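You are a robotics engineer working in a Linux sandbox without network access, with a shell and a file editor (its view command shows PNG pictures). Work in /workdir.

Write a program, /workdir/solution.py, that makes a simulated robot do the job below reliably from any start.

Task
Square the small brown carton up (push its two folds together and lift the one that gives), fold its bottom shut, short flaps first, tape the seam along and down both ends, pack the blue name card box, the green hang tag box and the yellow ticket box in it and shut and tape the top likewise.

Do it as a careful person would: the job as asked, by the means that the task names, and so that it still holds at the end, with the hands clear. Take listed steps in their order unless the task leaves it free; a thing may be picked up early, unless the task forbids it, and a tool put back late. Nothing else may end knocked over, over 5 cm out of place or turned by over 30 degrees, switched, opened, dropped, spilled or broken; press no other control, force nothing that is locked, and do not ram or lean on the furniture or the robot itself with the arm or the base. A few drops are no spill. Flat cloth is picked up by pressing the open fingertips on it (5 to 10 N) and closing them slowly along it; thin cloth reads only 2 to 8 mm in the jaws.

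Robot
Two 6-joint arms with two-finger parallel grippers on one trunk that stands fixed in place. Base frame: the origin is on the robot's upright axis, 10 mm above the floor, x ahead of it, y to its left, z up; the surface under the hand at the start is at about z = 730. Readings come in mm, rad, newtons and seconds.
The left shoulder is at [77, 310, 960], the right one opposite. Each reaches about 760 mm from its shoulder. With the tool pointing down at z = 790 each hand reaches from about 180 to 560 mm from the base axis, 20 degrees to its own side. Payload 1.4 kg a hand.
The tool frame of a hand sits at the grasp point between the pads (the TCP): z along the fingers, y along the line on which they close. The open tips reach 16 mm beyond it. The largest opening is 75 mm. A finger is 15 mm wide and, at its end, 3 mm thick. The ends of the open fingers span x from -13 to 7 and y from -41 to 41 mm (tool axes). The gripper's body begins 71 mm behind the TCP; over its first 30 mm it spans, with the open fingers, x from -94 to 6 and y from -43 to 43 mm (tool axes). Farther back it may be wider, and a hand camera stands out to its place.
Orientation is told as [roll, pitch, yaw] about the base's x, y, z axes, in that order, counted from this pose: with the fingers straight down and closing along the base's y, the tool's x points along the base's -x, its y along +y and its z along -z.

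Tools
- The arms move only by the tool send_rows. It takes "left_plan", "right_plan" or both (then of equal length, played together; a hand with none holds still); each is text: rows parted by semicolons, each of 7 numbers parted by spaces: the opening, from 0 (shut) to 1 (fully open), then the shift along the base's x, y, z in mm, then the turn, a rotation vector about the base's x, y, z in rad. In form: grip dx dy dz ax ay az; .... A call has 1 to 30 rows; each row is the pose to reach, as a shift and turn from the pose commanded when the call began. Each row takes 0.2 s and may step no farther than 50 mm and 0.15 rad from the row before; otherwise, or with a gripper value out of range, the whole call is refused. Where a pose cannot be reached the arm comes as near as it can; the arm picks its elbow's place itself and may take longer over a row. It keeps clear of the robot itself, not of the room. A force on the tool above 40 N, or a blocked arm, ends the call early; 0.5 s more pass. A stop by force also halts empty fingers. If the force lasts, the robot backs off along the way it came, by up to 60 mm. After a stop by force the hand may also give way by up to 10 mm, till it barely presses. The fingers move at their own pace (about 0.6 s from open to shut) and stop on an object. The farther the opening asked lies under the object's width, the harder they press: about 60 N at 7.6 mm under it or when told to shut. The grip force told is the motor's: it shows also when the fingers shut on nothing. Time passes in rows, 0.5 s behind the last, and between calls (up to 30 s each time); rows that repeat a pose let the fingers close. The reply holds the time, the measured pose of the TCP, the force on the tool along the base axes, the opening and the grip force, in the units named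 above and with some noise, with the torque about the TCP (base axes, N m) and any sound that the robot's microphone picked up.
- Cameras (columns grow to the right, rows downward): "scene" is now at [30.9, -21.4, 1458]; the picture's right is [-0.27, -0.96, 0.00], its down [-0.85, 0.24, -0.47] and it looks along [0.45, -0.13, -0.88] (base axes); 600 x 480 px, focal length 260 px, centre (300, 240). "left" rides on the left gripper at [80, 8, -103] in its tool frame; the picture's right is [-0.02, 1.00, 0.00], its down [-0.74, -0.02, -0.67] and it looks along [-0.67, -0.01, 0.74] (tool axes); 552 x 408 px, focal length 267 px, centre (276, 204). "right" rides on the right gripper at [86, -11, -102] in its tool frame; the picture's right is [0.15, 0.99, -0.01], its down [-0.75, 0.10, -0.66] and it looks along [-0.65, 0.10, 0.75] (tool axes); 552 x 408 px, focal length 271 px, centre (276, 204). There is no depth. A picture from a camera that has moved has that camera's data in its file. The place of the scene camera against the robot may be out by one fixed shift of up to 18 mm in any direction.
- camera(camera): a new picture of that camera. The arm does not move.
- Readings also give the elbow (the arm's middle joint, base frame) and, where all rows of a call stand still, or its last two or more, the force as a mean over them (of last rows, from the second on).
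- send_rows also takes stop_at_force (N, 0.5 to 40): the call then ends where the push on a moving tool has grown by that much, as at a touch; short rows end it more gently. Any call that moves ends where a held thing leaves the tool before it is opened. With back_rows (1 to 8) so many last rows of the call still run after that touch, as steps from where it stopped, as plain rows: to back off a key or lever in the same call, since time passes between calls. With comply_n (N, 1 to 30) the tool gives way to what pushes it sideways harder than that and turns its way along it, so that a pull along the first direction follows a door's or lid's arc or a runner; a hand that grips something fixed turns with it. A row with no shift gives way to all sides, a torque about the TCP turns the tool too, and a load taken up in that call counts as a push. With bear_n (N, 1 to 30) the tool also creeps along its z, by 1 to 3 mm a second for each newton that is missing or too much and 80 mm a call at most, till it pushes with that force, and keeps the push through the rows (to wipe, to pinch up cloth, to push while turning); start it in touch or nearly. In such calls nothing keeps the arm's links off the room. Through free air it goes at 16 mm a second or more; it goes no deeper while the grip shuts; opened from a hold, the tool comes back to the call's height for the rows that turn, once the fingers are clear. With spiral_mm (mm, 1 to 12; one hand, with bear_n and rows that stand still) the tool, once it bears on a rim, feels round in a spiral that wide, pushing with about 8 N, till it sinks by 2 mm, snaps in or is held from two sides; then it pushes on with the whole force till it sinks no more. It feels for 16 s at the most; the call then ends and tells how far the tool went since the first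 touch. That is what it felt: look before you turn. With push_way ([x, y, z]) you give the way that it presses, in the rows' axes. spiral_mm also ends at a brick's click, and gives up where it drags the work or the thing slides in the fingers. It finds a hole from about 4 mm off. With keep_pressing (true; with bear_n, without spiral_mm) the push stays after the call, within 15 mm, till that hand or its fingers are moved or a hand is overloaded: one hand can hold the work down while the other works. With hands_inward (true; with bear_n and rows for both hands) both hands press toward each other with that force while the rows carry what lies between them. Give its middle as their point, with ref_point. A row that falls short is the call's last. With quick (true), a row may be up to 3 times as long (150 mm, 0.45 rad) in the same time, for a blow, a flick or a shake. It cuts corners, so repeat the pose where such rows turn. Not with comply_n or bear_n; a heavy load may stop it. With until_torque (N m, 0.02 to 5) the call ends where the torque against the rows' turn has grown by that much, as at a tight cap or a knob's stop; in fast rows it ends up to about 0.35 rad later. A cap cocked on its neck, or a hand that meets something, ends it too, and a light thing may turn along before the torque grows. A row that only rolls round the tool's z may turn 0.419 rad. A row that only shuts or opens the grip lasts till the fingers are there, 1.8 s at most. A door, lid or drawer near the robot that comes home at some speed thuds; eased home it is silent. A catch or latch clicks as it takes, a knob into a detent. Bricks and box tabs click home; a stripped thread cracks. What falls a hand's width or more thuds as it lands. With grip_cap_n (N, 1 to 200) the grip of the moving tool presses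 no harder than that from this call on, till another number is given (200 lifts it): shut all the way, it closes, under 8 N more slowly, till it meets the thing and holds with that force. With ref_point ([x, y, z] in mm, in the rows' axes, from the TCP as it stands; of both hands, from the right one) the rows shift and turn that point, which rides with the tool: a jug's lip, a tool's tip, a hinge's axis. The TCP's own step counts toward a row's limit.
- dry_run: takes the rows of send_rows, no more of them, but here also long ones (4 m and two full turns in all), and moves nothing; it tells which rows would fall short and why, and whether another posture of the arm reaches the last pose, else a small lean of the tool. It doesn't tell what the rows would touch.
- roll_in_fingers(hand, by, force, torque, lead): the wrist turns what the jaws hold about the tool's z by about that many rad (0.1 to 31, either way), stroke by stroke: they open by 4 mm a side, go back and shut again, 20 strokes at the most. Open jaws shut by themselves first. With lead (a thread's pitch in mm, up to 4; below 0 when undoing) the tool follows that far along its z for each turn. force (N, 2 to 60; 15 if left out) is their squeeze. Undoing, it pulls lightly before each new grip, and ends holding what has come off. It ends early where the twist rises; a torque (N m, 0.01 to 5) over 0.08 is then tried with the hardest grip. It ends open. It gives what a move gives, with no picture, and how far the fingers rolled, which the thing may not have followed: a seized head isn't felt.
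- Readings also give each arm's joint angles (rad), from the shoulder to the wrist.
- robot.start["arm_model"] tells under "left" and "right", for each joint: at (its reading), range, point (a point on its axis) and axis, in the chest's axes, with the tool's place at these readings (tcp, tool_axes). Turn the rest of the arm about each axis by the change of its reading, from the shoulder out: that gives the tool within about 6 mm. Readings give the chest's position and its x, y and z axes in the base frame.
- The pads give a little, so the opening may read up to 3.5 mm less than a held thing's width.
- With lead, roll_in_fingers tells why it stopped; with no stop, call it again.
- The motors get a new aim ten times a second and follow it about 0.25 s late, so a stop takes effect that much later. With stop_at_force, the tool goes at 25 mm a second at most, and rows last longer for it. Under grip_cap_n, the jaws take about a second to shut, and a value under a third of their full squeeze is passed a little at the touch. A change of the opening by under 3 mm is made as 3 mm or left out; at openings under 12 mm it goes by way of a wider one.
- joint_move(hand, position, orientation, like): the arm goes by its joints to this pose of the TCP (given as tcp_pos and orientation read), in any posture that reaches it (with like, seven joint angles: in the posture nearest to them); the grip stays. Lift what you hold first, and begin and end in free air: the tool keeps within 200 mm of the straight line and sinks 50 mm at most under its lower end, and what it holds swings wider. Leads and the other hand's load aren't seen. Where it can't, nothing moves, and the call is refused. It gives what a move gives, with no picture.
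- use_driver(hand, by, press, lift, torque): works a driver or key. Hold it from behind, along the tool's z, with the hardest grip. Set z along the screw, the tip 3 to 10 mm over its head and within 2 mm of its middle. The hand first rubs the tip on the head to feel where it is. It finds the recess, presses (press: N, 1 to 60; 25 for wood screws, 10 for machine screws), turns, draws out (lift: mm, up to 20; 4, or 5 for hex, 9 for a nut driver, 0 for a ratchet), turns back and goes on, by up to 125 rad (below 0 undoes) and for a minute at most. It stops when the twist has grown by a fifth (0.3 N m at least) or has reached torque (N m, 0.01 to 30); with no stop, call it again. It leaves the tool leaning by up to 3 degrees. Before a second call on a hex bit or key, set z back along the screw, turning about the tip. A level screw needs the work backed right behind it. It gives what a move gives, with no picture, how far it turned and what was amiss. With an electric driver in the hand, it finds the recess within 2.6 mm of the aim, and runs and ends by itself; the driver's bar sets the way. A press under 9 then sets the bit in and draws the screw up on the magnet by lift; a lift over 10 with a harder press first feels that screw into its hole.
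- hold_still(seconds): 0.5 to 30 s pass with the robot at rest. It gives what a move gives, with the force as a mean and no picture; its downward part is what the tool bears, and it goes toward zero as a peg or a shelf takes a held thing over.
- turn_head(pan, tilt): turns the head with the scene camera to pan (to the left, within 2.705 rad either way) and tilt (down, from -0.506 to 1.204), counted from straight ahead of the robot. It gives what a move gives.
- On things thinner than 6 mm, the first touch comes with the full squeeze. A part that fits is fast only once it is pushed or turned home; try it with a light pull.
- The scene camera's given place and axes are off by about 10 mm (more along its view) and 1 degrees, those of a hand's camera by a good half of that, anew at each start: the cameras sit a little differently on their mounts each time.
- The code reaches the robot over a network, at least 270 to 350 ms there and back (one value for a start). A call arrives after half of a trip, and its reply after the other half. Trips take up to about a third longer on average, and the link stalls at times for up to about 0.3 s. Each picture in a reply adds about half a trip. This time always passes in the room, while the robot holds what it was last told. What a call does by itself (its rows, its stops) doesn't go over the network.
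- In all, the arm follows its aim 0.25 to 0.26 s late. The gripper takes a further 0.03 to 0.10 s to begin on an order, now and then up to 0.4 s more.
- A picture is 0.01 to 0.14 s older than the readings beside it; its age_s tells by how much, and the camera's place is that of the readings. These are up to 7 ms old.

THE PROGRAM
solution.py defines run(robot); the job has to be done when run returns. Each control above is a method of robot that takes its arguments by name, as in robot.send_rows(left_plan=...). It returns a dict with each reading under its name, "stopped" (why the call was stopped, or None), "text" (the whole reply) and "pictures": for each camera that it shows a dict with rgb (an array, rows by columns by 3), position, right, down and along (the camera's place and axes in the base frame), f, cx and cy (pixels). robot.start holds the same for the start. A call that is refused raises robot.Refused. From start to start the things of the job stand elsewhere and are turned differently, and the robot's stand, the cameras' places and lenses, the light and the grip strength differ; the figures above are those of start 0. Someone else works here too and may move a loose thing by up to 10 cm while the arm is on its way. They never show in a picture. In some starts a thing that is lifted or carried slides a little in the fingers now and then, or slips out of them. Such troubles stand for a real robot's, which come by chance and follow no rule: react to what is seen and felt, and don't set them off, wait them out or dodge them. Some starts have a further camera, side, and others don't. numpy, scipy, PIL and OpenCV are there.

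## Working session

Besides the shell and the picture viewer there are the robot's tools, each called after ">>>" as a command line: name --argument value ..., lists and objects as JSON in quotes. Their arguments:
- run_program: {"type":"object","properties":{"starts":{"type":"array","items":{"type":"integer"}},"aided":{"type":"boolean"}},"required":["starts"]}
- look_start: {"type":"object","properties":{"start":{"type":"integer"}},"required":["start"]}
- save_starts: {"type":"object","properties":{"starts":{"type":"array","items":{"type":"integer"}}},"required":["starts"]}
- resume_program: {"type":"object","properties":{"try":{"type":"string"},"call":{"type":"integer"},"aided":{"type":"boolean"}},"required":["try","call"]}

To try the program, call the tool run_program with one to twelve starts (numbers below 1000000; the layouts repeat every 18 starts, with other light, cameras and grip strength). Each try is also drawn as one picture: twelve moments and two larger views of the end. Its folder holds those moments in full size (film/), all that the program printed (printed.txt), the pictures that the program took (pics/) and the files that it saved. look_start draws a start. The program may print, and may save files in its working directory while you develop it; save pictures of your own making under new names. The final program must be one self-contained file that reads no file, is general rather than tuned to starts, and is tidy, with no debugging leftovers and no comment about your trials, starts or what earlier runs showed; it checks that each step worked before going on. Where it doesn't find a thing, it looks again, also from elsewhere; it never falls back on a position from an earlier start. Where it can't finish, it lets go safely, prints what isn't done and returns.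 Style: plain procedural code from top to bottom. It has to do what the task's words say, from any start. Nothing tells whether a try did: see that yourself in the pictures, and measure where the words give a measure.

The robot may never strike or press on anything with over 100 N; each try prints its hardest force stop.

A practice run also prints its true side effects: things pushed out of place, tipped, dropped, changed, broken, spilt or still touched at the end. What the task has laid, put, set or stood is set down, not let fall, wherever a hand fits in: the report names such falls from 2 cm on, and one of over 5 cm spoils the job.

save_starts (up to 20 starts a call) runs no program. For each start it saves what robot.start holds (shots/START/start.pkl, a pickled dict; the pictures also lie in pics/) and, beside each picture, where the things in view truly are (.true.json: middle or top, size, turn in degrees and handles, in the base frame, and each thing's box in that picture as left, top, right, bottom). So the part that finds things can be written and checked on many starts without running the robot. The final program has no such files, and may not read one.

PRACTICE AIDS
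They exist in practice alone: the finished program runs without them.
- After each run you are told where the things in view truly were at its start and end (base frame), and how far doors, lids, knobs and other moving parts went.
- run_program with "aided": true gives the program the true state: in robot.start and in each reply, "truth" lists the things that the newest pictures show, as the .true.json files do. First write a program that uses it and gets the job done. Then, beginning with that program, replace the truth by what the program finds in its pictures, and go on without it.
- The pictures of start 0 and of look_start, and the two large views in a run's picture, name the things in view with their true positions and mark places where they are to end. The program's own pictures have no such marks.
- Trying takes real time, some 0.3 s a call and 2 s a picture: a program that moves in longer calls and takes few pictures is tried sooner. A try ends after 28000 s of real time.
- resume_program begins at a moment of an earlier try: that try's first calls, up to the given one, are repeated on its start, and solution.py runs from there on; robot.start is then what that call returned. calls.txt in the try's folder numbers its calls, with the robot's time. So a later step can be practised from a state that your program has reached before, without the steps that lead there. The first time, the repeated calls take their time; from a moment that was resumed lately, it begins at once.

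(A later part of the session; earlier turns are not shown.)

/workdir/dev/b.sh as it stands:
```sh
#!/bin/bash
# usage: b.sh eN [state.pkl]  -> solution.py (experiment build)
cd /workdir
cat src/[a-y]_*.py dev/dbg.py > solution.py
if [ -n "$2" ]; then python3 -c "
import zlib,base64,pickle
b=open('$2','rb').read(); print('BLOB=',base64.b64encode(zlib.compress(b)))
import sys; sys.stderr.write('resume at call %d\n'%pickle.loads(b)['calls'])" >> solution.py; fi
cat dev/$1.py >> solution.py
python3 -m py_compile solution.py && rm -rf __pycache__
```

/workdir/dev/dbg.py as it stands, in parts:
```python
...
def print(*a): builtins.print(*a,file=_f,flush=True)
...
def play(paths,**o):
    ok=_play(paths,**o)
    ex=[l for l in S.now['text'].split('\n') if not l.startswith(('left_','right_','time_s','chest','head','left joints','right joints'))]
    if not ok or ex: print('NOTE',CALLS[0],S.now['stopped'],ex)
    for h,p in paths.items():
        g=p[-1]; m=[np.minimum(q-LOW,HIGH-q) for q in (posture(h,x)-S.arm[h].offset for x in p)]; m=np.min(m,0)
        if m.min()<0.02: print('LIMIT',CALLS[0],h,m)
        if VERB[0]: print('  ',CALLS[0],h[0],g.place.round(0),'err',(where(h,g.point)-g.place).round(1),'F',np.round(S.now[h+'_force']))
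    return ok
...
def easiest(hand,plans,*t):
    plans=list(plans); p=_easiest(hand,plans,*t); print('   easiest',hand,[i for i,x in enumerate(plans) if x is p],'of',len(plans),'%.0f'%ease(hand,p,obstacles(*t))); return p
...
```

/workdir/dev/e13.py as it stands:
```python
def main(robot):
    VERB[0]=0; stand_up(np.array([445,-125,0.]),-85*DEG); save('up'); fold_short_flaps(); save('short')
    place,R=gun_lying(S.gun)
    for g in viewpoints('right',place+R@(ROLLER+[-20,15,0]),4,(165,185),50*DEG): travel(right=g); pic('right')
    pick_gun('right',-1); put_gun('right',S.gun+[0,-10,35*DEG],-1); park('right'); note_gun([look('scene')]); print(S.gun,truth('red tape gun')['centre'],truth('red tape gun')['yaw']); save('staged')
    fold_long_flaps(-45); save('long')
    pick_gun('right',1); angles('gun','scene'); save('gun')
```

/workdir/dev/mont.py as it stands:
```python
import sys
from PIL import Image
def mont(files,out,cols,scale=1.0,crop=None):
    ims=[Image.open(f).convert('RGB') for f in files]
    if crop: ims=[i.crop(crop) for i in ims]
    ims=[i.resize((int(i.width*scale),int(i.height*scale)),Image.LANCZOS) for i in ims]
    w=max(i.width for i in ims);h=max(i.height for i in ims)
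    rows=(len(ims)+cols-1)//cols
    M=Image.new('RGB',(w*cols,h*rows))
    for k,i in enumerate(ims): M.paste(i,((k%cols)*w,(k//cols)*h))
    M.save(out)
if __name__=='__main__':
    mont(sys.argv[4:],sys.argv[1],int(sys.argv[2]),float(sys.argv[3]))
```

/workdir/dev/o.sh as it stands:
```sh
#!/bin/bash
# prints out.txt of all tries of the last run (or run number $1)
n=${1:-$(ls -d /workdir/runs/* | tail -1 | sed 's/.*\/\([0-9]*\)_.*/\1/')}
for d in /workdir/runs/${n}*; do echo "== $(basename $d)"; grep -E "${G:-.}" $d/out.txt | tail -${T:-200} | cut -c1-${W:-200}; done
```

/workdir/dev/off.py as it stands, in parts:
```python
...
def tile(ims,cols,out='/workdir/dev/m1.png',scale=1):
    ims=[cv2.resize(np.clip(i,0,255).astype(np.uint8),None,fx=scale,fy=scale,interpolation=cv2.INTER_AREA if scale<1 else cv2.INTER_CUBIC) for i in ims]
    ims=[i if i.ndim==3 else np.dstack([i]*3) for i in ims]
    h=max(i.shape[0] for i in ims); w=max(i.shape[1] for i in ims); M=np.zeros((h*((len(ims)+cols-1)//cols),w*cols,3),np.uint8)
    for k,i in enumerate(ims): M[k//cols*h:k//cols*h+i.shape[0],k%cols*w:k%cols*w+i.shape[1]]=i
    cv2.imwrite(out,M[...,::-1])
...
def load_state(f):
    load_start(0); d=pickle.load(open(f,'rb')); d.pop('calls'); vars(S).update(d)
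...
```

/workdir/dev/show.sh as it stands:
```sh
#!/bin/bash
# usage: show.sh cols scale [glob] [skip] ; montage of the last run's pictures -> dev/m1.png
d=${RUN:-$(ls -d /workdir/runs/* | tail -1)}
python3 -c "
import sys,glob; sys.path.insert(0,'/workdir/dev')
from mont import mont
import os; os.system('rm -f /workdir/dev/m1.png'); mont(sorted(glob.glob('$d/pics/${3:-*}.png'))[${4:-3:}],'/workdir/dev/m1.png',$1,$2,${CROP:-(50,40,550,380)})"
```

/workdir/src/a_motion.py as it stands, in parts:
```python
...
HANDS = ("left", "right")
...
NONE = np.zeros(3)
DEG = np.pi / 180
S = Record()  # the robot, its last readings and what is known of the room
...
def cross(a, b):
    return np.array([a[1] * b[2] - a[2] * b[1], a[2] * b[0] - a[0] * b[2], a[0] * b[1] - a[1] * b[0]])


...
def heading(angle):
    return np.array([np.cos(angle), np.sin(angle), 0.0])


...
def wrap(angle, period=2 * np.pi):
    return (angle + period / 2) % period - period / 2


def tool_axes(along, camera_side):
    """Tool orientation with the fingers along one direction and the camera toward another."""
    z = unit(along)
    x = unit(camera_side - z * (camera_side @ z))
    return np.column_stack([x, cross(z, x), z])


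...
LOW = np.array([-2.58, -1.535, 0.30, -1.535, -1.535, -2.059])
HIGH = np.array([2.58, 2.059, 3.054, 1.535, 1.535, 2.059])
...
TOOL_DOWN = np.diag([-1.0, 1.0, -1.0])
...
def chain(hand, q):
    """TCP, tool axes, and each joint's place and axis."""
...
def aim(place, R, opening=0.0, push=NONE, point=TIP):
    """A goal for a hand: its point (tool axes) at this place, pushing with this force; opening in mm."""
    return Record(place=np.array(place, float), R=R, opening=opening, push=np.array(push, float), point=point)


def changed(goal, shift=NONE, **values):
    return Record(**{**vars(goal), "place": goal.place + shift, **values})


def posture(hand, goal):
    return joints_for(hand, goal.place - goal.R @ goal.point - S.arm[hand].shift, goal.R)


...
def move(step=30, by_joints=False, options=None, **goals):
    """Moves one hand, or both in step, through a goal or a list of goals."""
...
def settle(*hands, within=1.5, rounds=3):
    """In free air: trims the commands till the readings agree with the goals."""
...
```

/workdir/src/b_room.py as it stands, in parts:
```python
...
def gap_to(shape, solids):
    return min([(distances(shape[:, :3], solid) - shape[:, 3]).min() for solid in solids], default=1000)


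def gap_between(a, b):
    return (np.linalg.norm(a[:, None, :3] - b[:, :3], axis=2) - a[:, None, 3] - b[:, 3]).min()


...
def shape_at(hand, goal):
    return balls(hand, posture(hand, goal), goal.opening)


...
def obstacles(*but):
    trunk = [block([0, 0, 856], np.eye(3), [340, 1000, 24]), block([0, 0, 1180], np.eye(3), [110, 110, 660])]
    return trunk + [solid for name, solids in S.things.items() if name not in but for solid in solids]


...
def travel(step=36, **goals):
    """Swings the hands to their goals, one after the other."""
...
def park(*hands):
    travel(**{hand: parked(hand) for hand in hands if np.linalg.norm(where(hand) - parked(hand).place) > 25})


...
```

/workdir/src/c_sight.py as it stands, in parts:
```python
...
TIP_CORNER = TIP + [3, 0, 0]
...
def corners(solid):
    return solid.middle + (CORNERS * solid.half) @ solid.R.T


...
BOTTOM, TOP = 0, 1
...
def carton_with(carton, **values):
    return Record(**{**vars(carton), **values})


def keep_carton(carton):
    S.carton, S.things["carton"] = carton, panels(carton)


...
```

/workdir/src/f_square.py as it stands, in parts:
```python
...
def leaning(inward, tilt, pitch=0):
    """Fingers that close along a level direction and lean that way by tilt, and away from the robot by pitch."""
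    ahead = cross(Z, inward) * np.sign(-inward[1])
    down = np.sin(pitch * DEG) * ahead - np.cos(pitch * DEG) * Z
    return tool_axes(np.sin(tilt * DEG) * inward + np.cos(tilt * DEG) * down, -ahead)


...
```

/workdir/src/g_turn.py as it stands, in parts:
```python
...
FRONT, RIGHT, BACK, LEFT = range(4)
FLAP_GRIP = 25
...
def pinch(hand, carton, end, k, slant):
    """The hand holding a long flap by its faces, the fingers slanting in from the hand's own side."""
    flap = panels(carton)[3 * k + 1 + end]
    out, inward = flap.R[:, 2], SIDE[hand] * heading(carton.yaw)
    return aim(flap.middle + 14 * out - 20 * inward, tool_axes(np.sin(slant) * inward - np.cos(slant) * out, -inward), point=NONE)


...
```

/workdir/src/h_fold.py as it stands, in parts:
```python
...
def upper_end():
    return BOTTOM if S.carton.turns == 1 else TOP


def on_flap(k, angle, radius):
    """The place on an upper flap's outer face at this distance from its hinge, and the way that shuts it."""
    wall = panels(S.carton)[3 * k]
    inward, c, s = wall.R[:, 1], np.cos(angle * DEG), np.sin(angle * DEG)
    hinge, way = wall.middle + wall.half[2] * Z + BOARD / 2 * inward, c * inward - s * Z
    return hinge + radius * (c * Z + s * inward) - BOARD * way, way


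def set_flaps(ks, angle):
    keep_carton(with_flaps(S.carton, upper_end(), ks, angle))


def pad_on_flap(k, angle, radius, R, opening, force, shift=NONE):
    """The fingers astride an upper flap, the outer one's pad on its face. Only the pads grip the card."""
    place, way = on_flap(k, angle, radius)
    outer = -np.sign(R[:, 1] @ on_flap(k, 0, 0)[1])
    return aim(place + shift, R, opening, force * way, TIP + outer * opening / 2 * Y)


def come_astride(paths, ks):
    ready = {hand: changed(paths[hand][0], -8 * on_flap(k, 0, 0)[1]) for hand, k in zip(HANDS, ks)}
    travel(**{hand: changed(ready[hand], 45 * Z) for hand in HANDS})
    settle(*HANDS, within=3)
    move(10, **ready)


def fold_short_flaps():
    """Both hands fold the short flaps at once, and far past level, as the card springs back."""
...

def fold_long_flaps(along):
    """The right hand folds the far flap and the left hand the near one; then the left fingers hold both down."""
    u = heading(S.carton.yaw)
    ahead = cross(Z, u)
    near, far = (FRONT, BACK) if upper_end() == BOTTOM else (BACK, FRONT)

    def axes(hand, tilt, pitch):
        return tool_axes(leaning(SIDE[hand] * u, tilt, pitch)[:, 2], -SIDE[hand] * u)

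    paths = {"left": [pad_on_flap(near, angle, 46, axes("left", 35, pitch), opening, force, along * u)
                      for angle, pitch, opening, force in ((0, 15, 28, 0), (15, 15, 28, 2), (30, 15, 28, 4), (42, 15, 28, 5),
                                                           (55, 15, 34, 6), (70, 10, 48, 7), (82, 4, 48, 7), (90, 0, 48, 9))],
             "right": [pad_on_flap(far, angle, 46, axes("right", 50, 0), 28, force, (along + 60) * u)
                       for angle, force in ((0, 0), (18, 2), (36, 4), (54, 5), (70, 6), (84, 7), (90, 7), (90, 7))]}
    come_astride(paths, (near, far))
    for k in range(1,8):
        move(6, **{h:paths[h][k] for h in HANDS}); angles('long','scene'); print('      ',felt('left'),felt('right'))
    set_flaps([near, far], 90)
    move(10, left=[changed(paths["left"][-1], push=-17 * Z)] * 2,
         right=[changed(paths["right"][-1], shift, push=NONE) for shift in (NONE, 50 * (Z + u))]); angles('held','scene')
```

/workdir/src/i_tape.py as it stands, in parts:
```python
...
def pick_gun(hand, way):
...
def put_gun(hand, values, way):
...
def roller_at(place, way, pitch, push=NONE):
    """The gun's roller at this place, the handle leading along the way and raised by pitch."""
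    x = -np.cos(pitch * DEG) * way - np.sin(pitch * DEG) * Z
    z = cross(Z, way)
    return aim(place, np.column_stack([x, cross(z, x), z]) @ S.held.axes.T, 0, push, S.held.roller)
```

View /workdir/dev/m1.png

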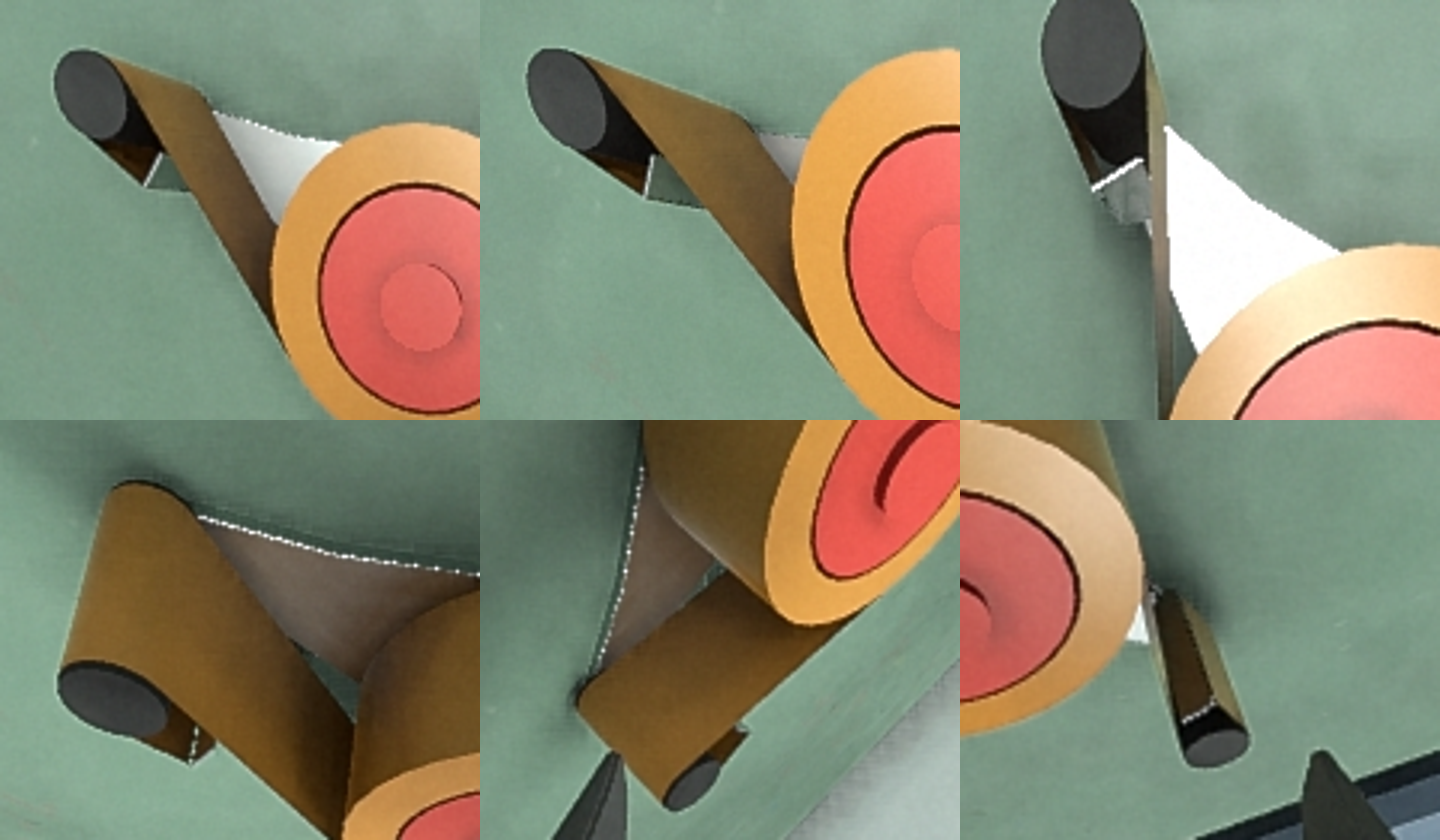

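```bash
cd /workdir && python3 - <<'E'
import re
s=open('dev/dbg.py').read()
s=s.replace("'left joints','right joints'))]","'left joints','right joints')) and 'stops so far' not in l]")
open('dev/dbg.py','w').write(s)
E
cat > dev/dry.py <<'E'
"""usage: dry.py eN state.pkl : plays the experiment on an ideal kinematic robot, reporting limits and small gaps"""
import sys
exec(open('/workdir/dev/off.py').read())
VERB=[0]; CALLS=[0]; ROWS=[0]; TRACE=[]
def readings():
    now=dict(S.now,stopped=None,text='')
    for h in HANDS:
        p,R=chain(h,S.arm[h].wanted)[:2]
        now[h+'_tcp_pos']=p; now[h+'_orientation']=Rotation.from_matrix(R@TOOL_DOWN).as_euler('xyz')
    return now
class Dry:
    truth=None
    def send_rows(s,**k): CALLS[0]+=1; ROWS[0]+=max(k.get(h+'_plan','').count(';')+1 for h in HANDS); return readings()
    def turn_head(s,**k): return readings()
    def hold_still(s,**k): return readings()
def caller():
    f=sys._getframe(2); o=[]
    while f and len(o)<2:
        if f.f_code.co_name not in('move','play','<module>'): o.append('%s:%d'%(f.f_code.co_name,f.f_lineno))
        f=f.f_back
    return ' '.join(o)
def full_shape(h,g):
    s=shape_at(h,g); c=S.arm[h].carried
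    if len(c): s=np.vstack([np.c_[g.place-g.R@g.point+c[:,:3]@g.R.T,c[:,3]],s])
    return s
_play=play
def play(paths,**o):
    w={}
    def low(k,v): w[k]=min(w.get(k,1e9),v)
    for gs in zip(*paths.values()):
        G={h:S.arm[h].goal for h in HANDS}|dict(zip(paths,gs)); sh={h:full_shape(h,G[h]) for h in HANDS}; TRACE.append((CALLS[0],sh,dict(S.things)))
        low('arms',gap_between(sh['left'],sh['right'])-15)
        for h in paths:
            q=posture(h,G[h])-S.arm[h].offset; m=np.minimum(q-LOW,HIGH-q)/DEG; low(h[0]+' j%d'%m.argmin(),m.min()-5)
            s=shape_at(h,G[h]); low(h[0]+' trunk',gap_to(sh[h][:-8],obstacles(*S.things))-25); low(h[0]+' self',gap_between(sh[h][:-16],s[-8:])-5)
            low(h[0]+' table',(s[6:,2]-s[6:,3]).min()-S.table)
            for n,t in S.things.items(): low(h[0]+' '+n,gap_to(s[8:-8] if n!='leaflet' else sh[h][:-8],t))
    bad={k:round(v) for k,v in w.items() if v<0}
    if bad: print('   !',CALLS[0],caller(),bad)
    return _play(paths,**o)
def angles(*a): pass
def pic(*a): pass
def felt(h): return NONE
def truth(n): return None
def save(tag): print('SAVE',tag,'calls',CALLS[0],'rows',ROWS[0])
def look(n): return None
def note_gun(v): return True
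def note_box(v,n): return True
def locate_carton(g,**k): park(*HANDS); keep_carton(g[0]); return g[0]
def sketch(items,out='/workdir/dev/m1.png'):
    """items: entries of TRACE; top, front and side views"""
    ims=[]
    for _,sh,things in items:
        row=[]
        for A,o in ((np.array([-Y,-X,Z]),(220,290)),(np.array([-Y,-Z,-X]),(220,470)),(np.array([X,-Z,-Y]),(60,470))):
            im=np.full((300,460 if o[0]>100 else 360,3),255,np.uint8); P=lambda p:np.round(p@A[:2].T/3+o).astype(np.int32); L=[]
            for n,t in list(things.items())+[('trunk',obstacles(*S.things))]:
                for s in t: L.append((s.middle@A[2]-(2000 if n=='trunk' else 0),'p',cv2.convexHull(P(corners(s))),{'carton':(200,150,90),'gun':(230,60,60),'trunk':(225,225,225)}.get(n,(170,200,170))))
            for h in HANDS:
                for k,b in enumerate(sh[h]): L.append((b[:3]@A[2],'b',b,(255,120,0) if k<len(sh[h])-41 else (120,120,255) if h=='left' else (110,110,110)))
            for _,k,d,c in sorted(L,key=lambda l:l[0]):
                if k=='p': cv2.fillConvexPoly(im,d,c); cv2.polylines(im,[d],True,(0,0,0))
                else: cv2.circle(im,tuple(P(d[:3])),max(1,int(d[3]/3)),c,-1); cv2.circle(im,tuple(P(d[:3])),max(1,int(d[3]/3)),(0,0,0),1)
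            row.append(im)
        ims.append(np.hstack(row))
    tile(ims,1,out)
if __name__=='__main__' and len(sys.argv)>2:
    load_state(sys.argv[2]); S.robot=Dry(); exec(compile(open('/workdir/dev/%s.py'%sys.argv[1]).read(),sys.argv[1],'exec')); main(S.robot); print('calls',CALLS[0],'rows',ROWS[0])
    if len(sys.argv)>3: sketch([[t for t in TRACE if t[0]<=int(c)][-1] for c in sys.argv[3:]])
E
python3 dev/s3.py
```

```text
[ 380. -150.]
  th-15  -29       -17       -18       -20       -36       -74      -133       -93     
  th  0    3         4/-29     1       -35       -52       -33      -126      -101     
  th 15  -64         7/-52    -2       -29       -75       -52       -13       -39     
  th 30 -104       -63       -12       -23       -74       -65        -6       -14     
[380. -50.]
  th-15  -43       -21       -15       -28       -40       -31       -63      -158     
  th  0  -32        11/6     -13       -37       -58       -60       -53      -134     
  th 15 -128       -61       -13       -40       -70       -82       -64       -13     
  th 30 -156      -119       -68       -40       -63       -79       -64        -8     
[380.  50.]
  th-15  -63       -29       -14       -33       -48       -47       -26       -51     
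  th  0  -84       -53       -16       -43       -62       -72       -66       -49     
  th 15 -185      -126       -57       -44       -68       -82       -86       -65     
  th 30 -208      -174      -125       -62       -68       -86       -69       -65     
[ 450. -150.]
  th-15  -19       -13       -11       -14       -32       -65      -164       -81     
  th  0   13/-24    16/-39    21/-38     7/-17    -9       -34      -129       -98     
  th 15  -54        12/-51    20/-56     6/-26   -12         0       -13       -44     
  th 30 -117       -63         6/-61     6/-38   -16       -40        -8       -47     
[450. -50.]
  th-15  -24       -12        -8        -5       -11       -28       -55       -92     
  th  0  -48       -11        17/-17    -1       -16        -8       -31       -95     
  th 15 -123       -53         6/-37    -6       -24       -34        -4       -13     
  th 30 -170      -122       -60        -8       -24       -50       -45       -31     
[450.  50.]
  th-15  -76       -40        -4       -11       -10        -8       -24       -44     
  th  0  -99       -64       -23       -12       -23       -28        -6       -24     
  th 15 -189      -112       -56       -13       -31       -37       -30       -15     
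  th 30 -222      -179      -118       -52       -36       -38       -56       -39     
[ 520. -100.]
  th-15  -20        -5        -2        -1       -15       -33       -58      -141     
  th  0  -44         2        30/-41    18/-26     3/-24   -14       -37       -49     
  th 15  -89       -36        25/-52    34/-36    24/-24    10/22    -12       -53     
  th 30 -158       -96       -31        24/-56    19/-24   -10       -36       -65     
[520.   0.]
  th-15  -68       -29         2         5/-10    -9       -13       -30       -51     
  th  0  -92       -52        -7        24/-36    18/-14     3/17    -12       -25     
  th 15 -152       -88       -38        17/-43    10/-24    10/17    -13       -45     
  th 30 -210      -154       -87       -24         3/-24   -15       -39       -67     
```

```bash
cd /workdir && cat > dev/e14.py <<'E'
def shift_standing(place, yaw):
    carton=S.carton; end=upper_end(); k=FRONT if end==BOTTOM else BACK
    stages=[carton_with(carton, place=carton.place + part * (place - carton.place), yaw=carton.yaw + part * wrap(yaw - carton.yaw)) for part in np.linspace(0,1,4)]
    plans=([pinch("right", stage, end, k, slant * DEG) for stage in stages] for slant in (35, 45, 25, 55))
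    before, *path = easiest("right", ([changed(plan[0], -55 * plan[0].R[:, 2], opening=45), *plan] for plan in plans), "carton")
    travel(right=before); settle("right", within=3)
    move(10, right=changed(path[0], opening=45))
    move(options=dict(grip_cap_n=FLAP_GRIP), right=[path[0]]*6)
    move(12, right=[changed(goal, 10 * Z) for goal in path]+[path[-1]])
    move(15, right=[changed(path[-1], up * Z, opening=45) for up in (0,0,0, 55)])
    keep_carton(stages[-1]); locate_carton([S.carton], shear=0.05)
def seam(s,z,pitch,f=0,down=0):
    t=-heading(S.carton.yaw); H=S.table+165
    return roller_at(S.carton.place+s*t+(H+z)*Z,t,pitch,f*t-down*Z)
def main(robot):
    VERB[0]=0; fold_short_flaps(); save('short')
    shift_standing(np.array([470,-90,0.]),-78*DEG); save('shifted')
    pick_gun('right',-1); put_gun('right',S.gun+[0,-10,35*DEG],-1); park('right'); note_gun([look('scene')]); print(S.gun,truth('red tape gun')); save('staged')
    fold_long_flaps(-50); save('long')
    pick_gun('right',1); angles('gun','scene'); save('gun')
    travel(22,right=seam(-160,-20,85)); settle('right',within=2); move(8,right=seam(-140,-48,85)); settle('right',within=2); angles('ready','scene','right','left'); save('ready')
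E
python3 dev/dry.py e14 runs/034_start22/state_short.pkl 999
```

```text
   ! 3 fold_short_flaps:42 main:16 {'l carton': -5, 'r carton': -4}
   ! 5 fold_short_flaps:43 main:16 {'l carton': -5, 'r carton': -4}
SAVE short calls 8 rows 121
SAVE shifted calls 14 rows 209
[ 337.63 -552.58    0.73] None
SAVE staged calls 22 rows 282
   ! 23 travel:108 come_astride:29 {'r j3': -17}
   ! 25 come_astride:31 fold_long_flaps:63 {'r j3': -20, 'r j2': -27}
   ! 26 fold_long_flaps:65 main:19 {'r j2': -25, 'r j3': -23}
       [0. 0. 0.] [0. 0. 0.]
   ! 27 fold_long_flaps:65 main:19 {'r j3': -23}
       [0. 0. 0.] [0. 0. 0.]
   ! 28 fold_long_flaps:65 main:19 {'r j3': -19}
       [0. 0. 0.] [0. 0. 0.]
   ! 29 fold_long_flaps:65 main:19 {'r j3': -8}
       [0. 0. 0.] [0. 0. 0.]
   ! 30 fold_long_flaps:65 main:19 {'r j3': -3}
       [0. 0. 0.] [0. 0. 0.]
   ! 31 fold_long_flaps:65 main:19 {'r j3': 0}
       [0. 0. 0.] [0. 0. 0.]
       [0. 0. 0.] [0. 0. 0.]
   ! 33 fold_long_flaps:67 main:19 {'r j3': -26}
SAVE long calls 34 rows 425
   ! 34 travel:108 pick_gun:16 {'r j3': -25}
SAVE gun calls 39 rows 493
SAVE ready calls 42 rows 532
calls 42 rows 532
```

```bash
cd /workdir && python3 - <<'E'
s=open('src/h_fold.py').read()
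a=s.index('def fold_long_flaps')
s=s[:a]+'''def fold_long_flaps(along):
    """The right hand draws the far flap shut and the left hand folds the near one; then the left fingers hold both."""
    u = heading(S.carton.yaw)
    near, far = (FRONT, BACK) if upper_end() == BOTTOM else (BACK, FRONT)

    def hook(angle, force, pitch):
        place, way = on_flap(far, angle, 46)
        return aim(place + (along + 75) * u - 24 * np.tan(max(0, pitch - angle) * DEG) * way, leaning(-u, 35, pitch),
                   push=force * way, point=TIP_CORNER)

    paths = {"left": [pad_on_flap(near, angle, 46, tool_axes(leaning(u, 35, pitch)[:, 2], -u), opening, force, along * u)
                      for angle, pitch, opening, force in ((0, 15, 28, 0), (15, 15, 28, 2), (30, 15, 28, 4), (42, 15, 28, 5),
                                                           (55, 15, 34, 6), (70, 10, 48, 7), (82, 4, 48, 7), (90, 0, 48, 9))],
             "right": easiest("right", ([hook(angle, force, pitch) for angle, force in
                                         ((0, 0), (18, 2), (36, 4), (54, 5), (70, 6), (84, 7), (90, 7), (90, 7))]
                                        for pitch in (20, 30, 40, 50)), "carton")}
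    come_astride(paths, (near, far))
    for k in range(1,8):
        move(6, **{h:paths[h][k] for h in HANDS}); angles('long','scene'); print('      ',felt('left'),felt('right'))
    set_flaps([near, far], 90)
    move(10, left=[changed(paths["left"][-1], push=-17 * Z)] * 2,
         right=[changed(paths["right"][-1], shift, push=NONE) for shift in (NONE, 50 * (Z + u))]); angles('held','scene')
'''
open('src/h_fold.py','w').write(s)
E
python3 dev/dry.py e14 runs/034_start22/state_short.pkl 30 999 | grep -v '0. 0. 0.'
```

```text
   ! 3 fold_short_flaps:42 main:16 {'l carton': -5, 'r carton': -4}
   ! 5 fold_short_flaps:43 main:16 {'l carton': -5, 'r carton': -4}
SAVE short calls 8 rows 121
SAVE shifted calls 14 rows 209
[ 337.63 -552.58    0.73] None
SAVE staged calls 22 rows 282
   ! 23 travel:108 come_astride:29 {'r j2': -7}
   ! 27 fold_long_flaps:67 main:19 {'r carton': -7}
   ! 28 fold_long_flaps:67 main:19 {'r carton': -9}
   ! 29 fold_long_flaps:67 main:19 {'r carton': -7}
   ! 30 fold_long_flaps:67 main:19 {'r carton': -7}
   ! 31 fold_long_flaps:67 main:19 {'r carton': -7}
SAVE long calls 33 rows 381
SAVE gun calls 37 rows 429
SAVE ready calls 40 rows 468
calls 40 rows 468
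```

View /workdir/dev/m1.png

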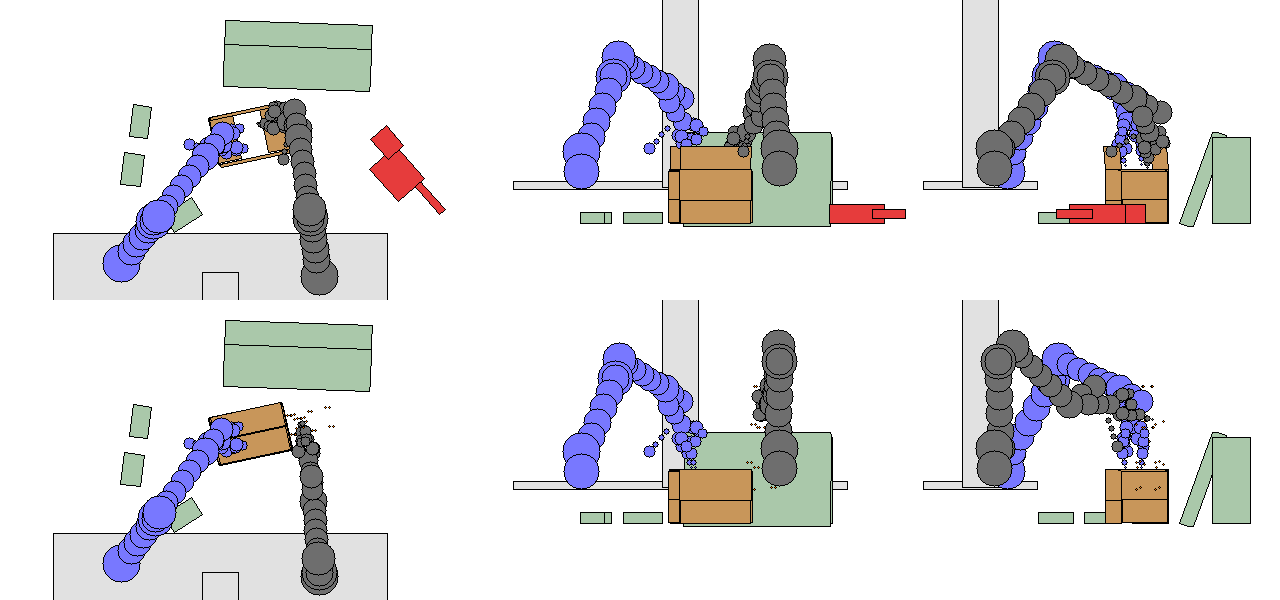

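```bash
cd /workdir && sed -i 's/\[470,-90,0.\]/[460,-90,0.]/' dev/e14.py && dev/b.sh e14 runs/034_start22/state_short.pkl
```

```text
resume at call 132
```

>>> resume_program --try "034_start22" --call 132 --aided true

```text
start 22: the program ran to its end; ended at 477 s after 74 calls; force stops 0; side effects: small carton left bottom is still touched; small carton front bottom is still touched; order gun is still touched; picture: runs/036_start22/film.png
truly, at the start (base frame, mm): small brown carton middle [332.0, -135.0, 739.0], turned -93.0 degrees; blue name card box middle [216.0, 116.0, 753.0], turned -56.0 degrees; small brown carton inside top [293.0, -133.0, 810.0], turned -93.0 degrees; green hang tag box middle [467.0, 127.0, 753.0], turned -155.0 degrees; yellow ticket box middle [349.0, 198.0, 753.0], turned 151.0 degrees; small brown carton left bottom flap middle [257.0, -91.0, 745.0], turned to 0.0 degrees (shut 90.0, open 0.0); small brown carton front bottom flap middle [251.0, -131.0, 739.0], turned to 0.0 degrees (shut 90.0, open 0.0); small brown carton left wall middle [334.0, -95.0, 745.0], turned to 2.0 degrees (shut 90.0, open 0.0); small brown carton left top flap middle [412.0, -100.0, 745.0], turned to 0.0 degrees (shut 90.0, open 0.0); small brown carton front top flap middle [413.0, -140.0, 739.0], turned to 0.0 degrees (shut 90.0, open 0.0); small brown carton back bottom flap middle [243.0, -270.0, 747.0], turned to 0.0 degrees (shut 90.0, open 0.0); small brown carton back wall middle [324.0, -275.0, 747.0], turned to 178.0 degrees (shut 90.0, open 0.0); small brown carton back top flap middle [405.0, -280.0, 747.0], turned to 0.0 degrees (shut 90.0, open 0.0)
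truly, at the end (base frame, mm): small brown carton middle [376.0, -72.0, 855.0], turned -105.0 degrees; blue name card box middle [216.0, 116.0, 753.0], turned -56.0 degrees; small brown carton inside top [446.0, -90.0, 895.0], turned -105.0 degrees; green hang tag box middle [502.0, 238.0, 753.0], turned 173.0 degrees; yellow ticket box middle [358.0, 264.0, 753.0], turned 174.0 degrees; small brown carton left bottom flap middle [463.0, -19.0, 897.0], turned to 88.4 degrees (shut 90.0, open 0.0); small brown carton front bottom flap middle [381.0, -72.0, 936.0], turned to 7.9 degrees (shut 90.0, open 0.0); red tape gun middle [491.0, -268.0, 1011.0], turned -53.0 degrees; small brown carton left wall middle [473.0, 14.0, 853.0], turned to 87.3 degrees (shut 90.0, open 0.0); small brown carton back bottom flap middle [508.0, -112.0, 936.0], turned to 9.7 degrees (shut 90.0, open 0.0); small brown carton right bottom flap middle [427.0, -167.0, 899.0], turned to 88.7 degrees (shut 90.0, open 0.0); small brown carton front top flap middle [375.0, -73.0, 774.0], turned to -1.8 degrees (shut 90.0, open 0.0); small brown carton back wall middle [513.0, -115.0, 855.0], turned to 92.7 degrees (shut 90.0, open 0.0); small brown carton left top flap middle [473.0, 13.0, 776.0], turned to 0.0 degrees (shut 90.0, open 0.0); small brown carton right wall middle [417.0, -202.0, 857.0], turned to 87.3 degrees (shut 90.0, open 0.0); small brown carton back top flap middle [512.0, -116.0, 774.0], turned to 1.9 degrees (shut 90.0, open 0.0)
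truly, parts that move: small brown carton left bottom flap turns from 90 (shut) to 0 (open) degrees: 0 at the start, 0 to 155.7 on the way, 88.4 at the end; small brown carton front bottom flap turns from 90 (shut) to 0 (open) degrees: 0 at the start, -4.5 to 10.2 on the way, 7.9 at the end; small brown carton left wall turns from 90 (shut) to 0 (open) degrees: 2 at the start, 2 to 92.6 on the way, 87.3 at the end; small brown carton left top flap turns from 90 (shut) to 0 (open) degrees: 0 at the start, 0 to 0 on the way, 0 at the end; small brown carton front top flap turns from 90 (shut) to 0 (open) degrees: 0 at the start, -1.8 to 2 on the way, -1.8 at the end; small brown carton back bottom flap turns from 90 (shut) to 0 (open) degrees: 0 at the start, -5 to 23.7 on the way, 9.7 at the end; small brown carton back wall turns from 90 (shut) to 0 (open) degrees: 178 at the start, 87.4 to 178 on the way, 92.7 at the end; small brown carton back top flap turns from 90 (shut) to 0 (open) degrees: 0 at the start, 0 to 3.2 on the way, 1.9 at the end
```

```bash
cd /workdir && dev/o.sh; CROP="(150,90,480,330)" dev/show.sh 5 1 '*scene' 1:
```

```text
== 036_start22
## 138 short 334.9 S[360 -21 853] y-101 t90 btf=2 sh=87
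## 140 off 340.6 S[361 -22 853] y-101 t90 lbf=92 rbf=93 sh=87
## 143 located 348.7 S[361 -22 853] y-101 t90 rbf=93
SEE [439. -43.] yaw -101.4 shear 86.4 [[-6, 88, 4, 88], [0, 0, 0, 0]] share 0.67
SAVED short call 143
   easiest right [0] of 4 24
## 152 located 376.6 S[380 -99 853] y-78 t90 rbf=92
SEE [459. -89.] yaw -77.3 shear 86.5 [[-6, 88, 4, 88], [0, 0, 0, 0]] share 0.69
SAVED shifted call 152
[ 336.81 -549.85    0.73] {'name': 'red tape gun', 'centre': [332.0, -549.0, 766.0], 'size': [307.0, 125.0, 58.0], 'yaw': 42.0, 'tilt': 0, 'foot_top_z': [737.0, 795.0], 'handles': [[273.0, -624.0, 766
SAVED staged call 165
   easiest right [1] of 4 28
LIMIT 167 right [ 1.88  0.99 -0.03  0.12  0.86  1.77]
LIMIT 168 right [ 2.43  0.99 -0.03  0.14  0.86  1.77]
LIMIT 169 right [ 2.43  0.99 -0.03  0.14  0.86  1.77]
LIMIT 170 right [ 2.43  0.99 -0.03  0.14  0.86  1.77]
## 173 long 425.4 S[376 -90 853] y-91 t90 bbf=5 fbf=3 lbf=88 lw=93 rbf=89 sh=93
       [ 1.64 -0.02 -0.65] [-1.8  -0.48  0.1 ]
## 175 long 427.7 S[376 -86 853] y-96 t90 bbf=14 fbf=8 rbf=89 sh=93
       [ 4.51 -1.03 -3.16] [-3.92  0.1  -2.06]
## 177 long 429.9 S[377 -86 853] y-96 t90 bbf=21 fbf=10 rbf=89 sh=93
       [ 5.57 -0.91 -4.49] [-4.34 -0.16 -3.91]
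## 179 long 432.0 S[379 -86 853] y-96 t90 bbf=24 fbf=7 rbf=89 sh=93
       [ 5.66  0.26 -4.04] [-4.49 -0.1  -6.17]
## 181 long 434.1 S[375 -74 853] y-104 t90 bbf=21 rbf=89 sh=93
       [ 4.1  -0.09 -2.76] [-4.33 -0.27 -4.91]
## 183 long 436.3 S[375 -74 853] y-104 t90 bbf=22 fbf=6 rbf=89 sh=93
       [3.01 0.53 0.08] [-3.95 -0.08 -4.85]
## 185 long 438.2 S[375 -74 853] y-104 t90 bbf=22 fbf=9 rbf=89 sh=93
       [ 2.93 -0.02 -2.74] [-3.9  -0.08 -4.7 ]
## 187 held 442.0 S[374 -72 855] y-105 t90 bbf=10 fbf=8 rbf=89 sh=87
SAVED long call 187
## 196 gun 459.9 S[375 -72 855] y-105 t90 bbf=10 btf=2 fbf=8 rbf=89 sh=87
SAVED gun call 196
## 206 ready 475.2 R[ 491 -268 1011] y-53 t93 S[376 -72 855] y-105 t90 bbf=10 btf=2 fbf=8 ftf=-2 lbf=88 lw=87 rbf=89 sh=87
SAVED ready call 206
```

View /workdir/dev/m1.png

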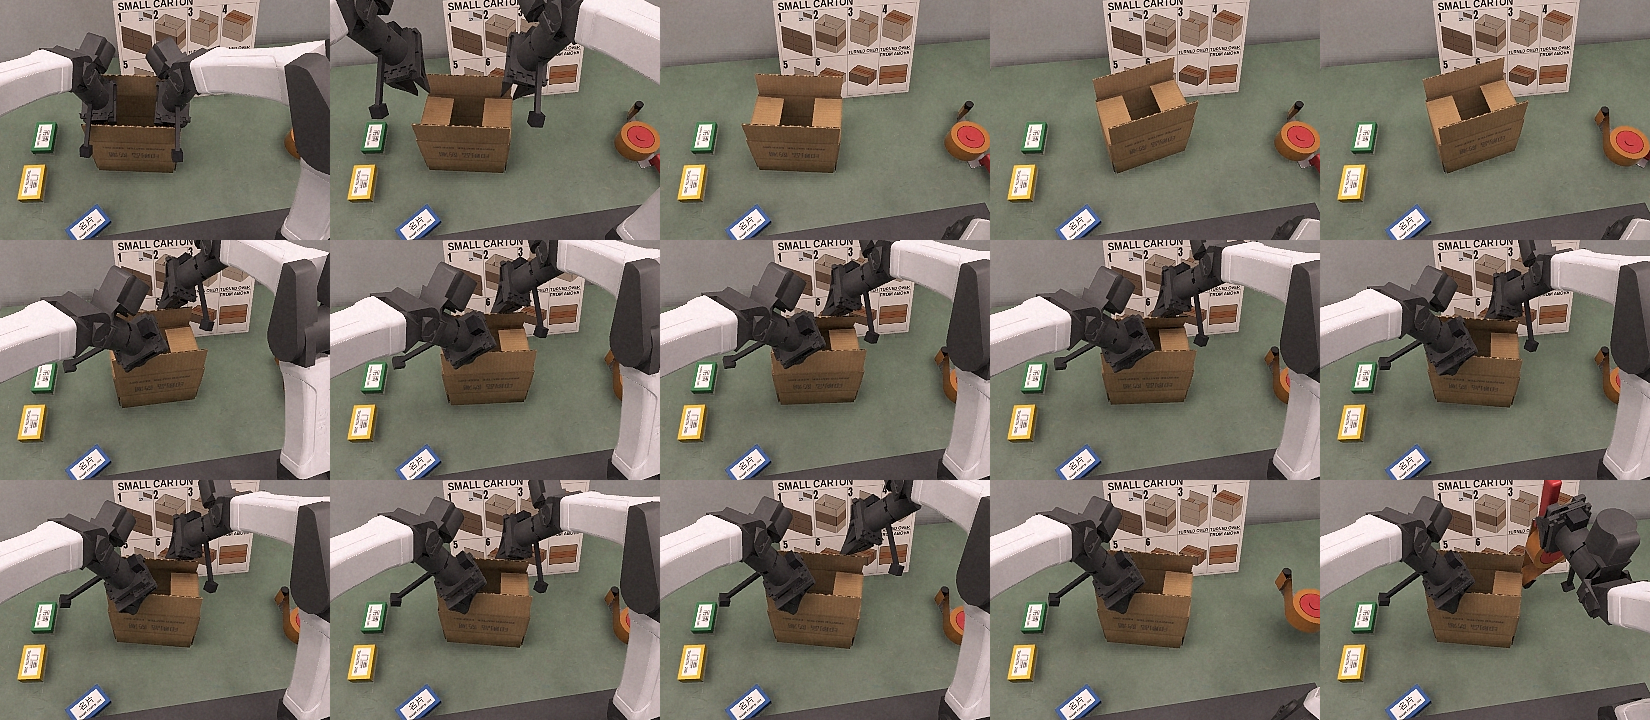

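```bash
cd /workdir && python3 - <<'E'
s=open('src/h_fold.py').read()
a=s.index('    def hook(');b=s.index('    come_astride(paths, (near, far))')
s=s[:a]+'''    def radius(angle):
        return np.interp(angle, [0, 45, 85], [52, 56, 46])

    def force(angle):
        return np.interp(angle, [0, 15, 60, 90], [0, 3, 7, 8])

    def hook(angle, pitch):
        place, way = on_flap(far, angle, radius(angle))
        aside = np.interp(angle, [0, 35, 55, 85], [-15, 0, 5, 28])
        return aim(place + (along + aside) * u - 20 * np.tan(max(0, pitch - angle) * DEG) * way, leaning(-u, 48, pitch),
                   push=force(angle) * way, point=TIP_CORNER)

    paths = {"left": [pad_on_flap(near, angle, radius(angle), tool_axes(leaning(u, 45, pitch)[:, 2], -u), opening, force(angle), along * u)
                      for angle, pitch, opening in ((0, 15, 34), (15, 15, 34), (30, 15, 34), (42, 15, 34),
                                                    (55, 15, 38), (70, 10, 48), (82, 4, 48), (90, 0, 48))],
             "right": easiest("right", ([hook(angle, pitch) for angle in (0, 18, 36, 54, 70, 84, 90, 90)]
                                        for pitch in (20, 30, 40, 50)), "carton")}
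'''+s[b:]
open('src/h_fold.py','w').write(s)
s=open('dev/e14.py').read()
s=s[:s.index('def main')]
open('dev/x_seam.py','w').write(s)
open('dev/e15.py','w').write(s+'''def main(robot):
    VERB[0]=0; fold_long_flaps(-40); save('long')
    pick_gun('right',1); angles('gun','scene'); save('gun')
    travel(22,right=seam(-160,-20,85)); settle('right',within=2); move(8,right=seam(-140,-48,85)); settle('right',within=2); angles('ready','scene','right','left'); save('ready')
''')
E
python3 dev/dry.py e15 runs/036_start22/state_staged.pkl | grep -v '0. 0. 0.'
```

```text
   ! 1 travel:108 come_astride:29 {'r j2': -4}
   ! 4 fold_long_flaps:73 main:16 {'r carton': 0}
   ! 5 fold_long_flaps:73 main:16 {'r carton': -10}
   ! 6 fold_long_flaps:73 main:16 {'r carton': -16}
   ! 7 fold_long_flaps:73 main:16 {'r carton': -20}
   ! 8 fold_long_flaps:73 main:16 {'r carton': -19}
   ! 9 fold_long_flaps:73 main:16 {'r carton': -19}
SAVE long calls 11 rows 104
SAVE gun calls 16 rows 155
SAVE ready calls 19 rows 194
calls 19 rows 194
```

```bash
cd /workdir && python3 - <<'E'
s=open('src/h_fold.py').read()
s=s.replace('''        return aim(place + (along + aside) * u - 20 * np.tan(max(0, pitch - angle) * DEG) * way, leaning(-u, 48, pitch),
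                   push=force(angle) * way, point=TIP_CORNER)''','''        fingers = leaning(-u, 48, pitch)[:, 2]
        return aim(place + (along + aside) * u - 20 * np.tan(max(0, pitch - angle) * DEG) * way,
                   tool_axes(fingers, cross(Z, fingers)), push=force(angle) * way, point=TIP_CORNER)''')
s=s.replace("        move(6, **{h:paths[h][k] for h in HANDS}); angles('long'","        set_flaps([near],[0,8,22,36,48,62,76,86][k]); set_flaps([far],[0,9,27,45,62,77,87,90][k]); move(6, **{h:paths[h][k] for h in HANDS}); angles('long'")
open('src/h_fold.py','w').write(s)
E
python3 dev/dry.py e15 runs/036_start22/state_staged.pkl | grep -v '0. 0. 0.'; dev/b.sh e15 runs/036_start22/state_staged.pkl
```

```text
   ! 2 come_astride:31 fold_long_flaps:72 {'r carton': -1}
   ! 3 fold_long_flaps:74 main:16 {'r carton': -1}
   ! 7 fold_long_flaps:74 main:16 {'r carton': -4}
SAVE long calls 11 rows 97
SAVE gun calls 15 rows 146
SAVE ready calls 18 rows 185
calls 18 rows 185resume at call 165
```

>>> resume_program --try "036_start22" --call 165 --aided true

```text
start 22: the program ran to its end; ended at 472 s after 39 calls; force stops 0; side effects: small carton left bottom is still touched; order gun is still touched; small carton front bottom is still touched; picture: runs/037_start22/film.png
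truly, at the start (base frame, mm): small brown carton middle [332.0, -135.0, 739.0], turned -93.0 degrees; blue name card box middle [216.0, 116.0, 753.0], turned -56.0 degrees; small brown carton inside top [293.0, -133.0, 810.0], turned -93.0 degrees; green hang tag box middle [467.0, 127.0, 753.0], turned -155.0 degrees; yellow ticket box middle [349.0, 198.0, 753.0], turned 151.0 degrees; small brown carton left bottom flap middle [257.0, -91.0, 745.0], turned to 0.0 degrees (shut 90.0, open 0.0); small brown carton front bottom flap middle [251.0, -131.0, 739.0], turned to 0.0 degrees (shut 90.0, open 0.0); small brown carton left wall middle [334.0, -95.0, 745.0], turned to 2.0 degrees (shut 90.0, open 0.0); small brown carton left top flap middle [412.0, -100.0, 745.0], turned to 0.0 degrees (shut 90.0, open 0.0); small brown carton front top flap middle [413.0, -140.0, 739.0], turned to 0.0 degrees (shut 90.0, open 0.0); small brown carton back bottom flap middle [243.0, -270.0, 747.0], turned to 0.0 degrees (shut 90.0, open 0.0); small brown carton back wall middle [324.0, -275.0, 747.0], turned to 178.0 degrees (shut 90.0, open 0.0); small brown carton back top flap middle [405.0, -280.0, 747.0], turned to 0.0 degrees (shut 90.0, open 0.0)
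truly, at the end (base frame, mm): small brown carton middle [426.0, -105.0, 853.0], turned -91.0 degrees; blue name card box middle [216.0, 116.0, 753.0], turned -56.0 degrees; small brown carton inside top [498.0, -106.0, 893.0], turned -91.0 degrees; green hang tag box middle [502.0, 238.0, 753.0], turned 173.0 degrees; yellow ticket box middle [358.0, 264.0, 753.0], turned 174.0 degrees; small brown carton left bottom flap middle [502.0, -24.0, 881.0], turned to 113.5 degrees (shut 90.0, open 0.0); red tape gun middle [490.0, -266.0, 1007.0], turned -58.0 degrees; small brown carton left wall middle [501.0, 9.0, 853.0], turned to 92.6 degrees (shut 90.0, open 0.0); small brown carton front bottom flap middle [427.0, -105.0, 935.0], turned to 1.8 degrees (shut 90.0, open 0.0); small brown carton back bottom flap middle [543.0, -101.0, 922.0], turned to 49.3 degrees (shut 90.0, open 0.0); small brown carton left top flap middle [501.0, 9.0, 776.0], turned to 0.0 degrees (shut 90.0, open 0.0); small brown carton front top flap middle [425.0, -105.0, 772.0], turned to -2.9 degrees (shut 90.0, open 0.0); small brown carton back wall middle [570.0, -102.0, 853.0], turned to 87.4 degrees (shut 90.0, open 0.0); small brown carton right bottom flap middle [495.0, -179.0, 896.0], turned to 88.7 degrees (shut 90.0, open 0.0); small brown carton right wall middle [496.0, -215.0, 853.0], turned to 92.6 degrees (shut 90.0, open 0.0); leaflet middle [698.0, -227.0, 870.0], turned -92.0 degrees
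truly, parts that move: small brown carton left bottom flap turns from 90 (shut) to 0 (open) degrees: 0 at the start, 0 to 156 on the way, 113.5 at the end; small brown carton front bottom flap turns from 90 (shut) to 0 (open) degrees: 0 at the start, -2.6 to 13.9 on the way, 1.8 at the end; small brown carton left wall turns from 90 (shut) to 0 (open) degrees: 2 at the start, 2 to 92.6 on the way, 92.6 at the end; small brown carton left top flap turns from 90 (shut) to 0 (open) degrees: 0 at the start, 0 to 0 on the way, 0 at the end; small brown carton front top flap turns from 90 (shut) to 0 (open) degrees: 0 at the start, -3 to 1.8 on the way, -2.9 at the end; small brown carton back bottom flap turns from 90 (shut) to 0 (open) degrees: 0 at the start, -1.5 to 86.6 on the way, 49.3 at the end; small brown carton back wall turns from 90 (shut) to 0 (open) degrees: 178 at the start, 87.4 to 178 on the way, 87.4 at the end; small brown carton back top flap turns from 90 (shut) to 0 (open) degrees: 0 at the start, 0 to 2 on the way, 2 at the end
```

```bash
cd /workdir && dev/o.sh; CROP="(170,90,470,310)" dev/show.sh 5 1 '*scene' 0:
```

```text
== 037_start22
   easiest right [1] of 4 35
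## 170 long 419.3 S[378 -99 853] y-78 t90 bbf=13 fbf=7 lbf=88 lw=87 rbf=89 sh=87
       [3.21 1.15 0.17] [-3.66 -1.54 -1.1 ]
## 172 long 421.6 S[ 381 -100  853] y-80 t90 bbf=38 fbf=11 lbf=88 lw=87 rbf=89 sh=87
       [ 5.22  1.18 -1.85] [-4.84 -3.49 -1.58]
## 174 long 423.8 S[ 384 -101  853] y-80 t90 bbf=59 fbf=14 lbf=88 lw=87 rbf=89 sh=87
       [ 6.69  0.63 -3.9 ] [-4.59 -3.77 -2.95]
## 176 long 425.9 S[414 -88 853] y-90 t90 bbf=77 fbf=2 ftf=-2 rbf=89
       [ 2.51 -0.12 -2.57] [-1.97 -2.72 -2.5 ]
## 178 long 428.0 S[418 -95 853] y-91 t90 bbf=87 fbf=2
       [-0.96  1.36  0.83] [-0.23 -3.42 -2.62]
## 180 long 430.2 S[421 -96 853] y-92 t90 bbf=86 fbf=2 ftf=-2
       [-0.71  0.23 -1.54] [ 0.68 -2.48 -3.44]
## 182 long 432.1 S[421 -97 853] y-92 t90 bbf=86 fbf=3 ftf=-3
       [-0.6  -0.14 -2.54] [ 0.32 -2.47 -3.6 ]
## 184 held 436.2 S[421 -97 853] y-92 t90 bbf=49 fbf=4 ftf=-3 rbf=89 sh=88
SAVED long call 184
## 194 gun 455.5 S[ 426 -104  853] y-91 t90 bbf=49 fbf=2 ftf=-3 rbf=89 sh=87
SAVED gun call 194
## 204 ready 470.5 R[ 490 -266 1007] y-58 t92 S[ 426 -105  853] y-91 t90 bbf=49 fbf=2 ftf=-3 lbf=114 lw=93 rbf=89 sh=93
SAVED ready call 204
```

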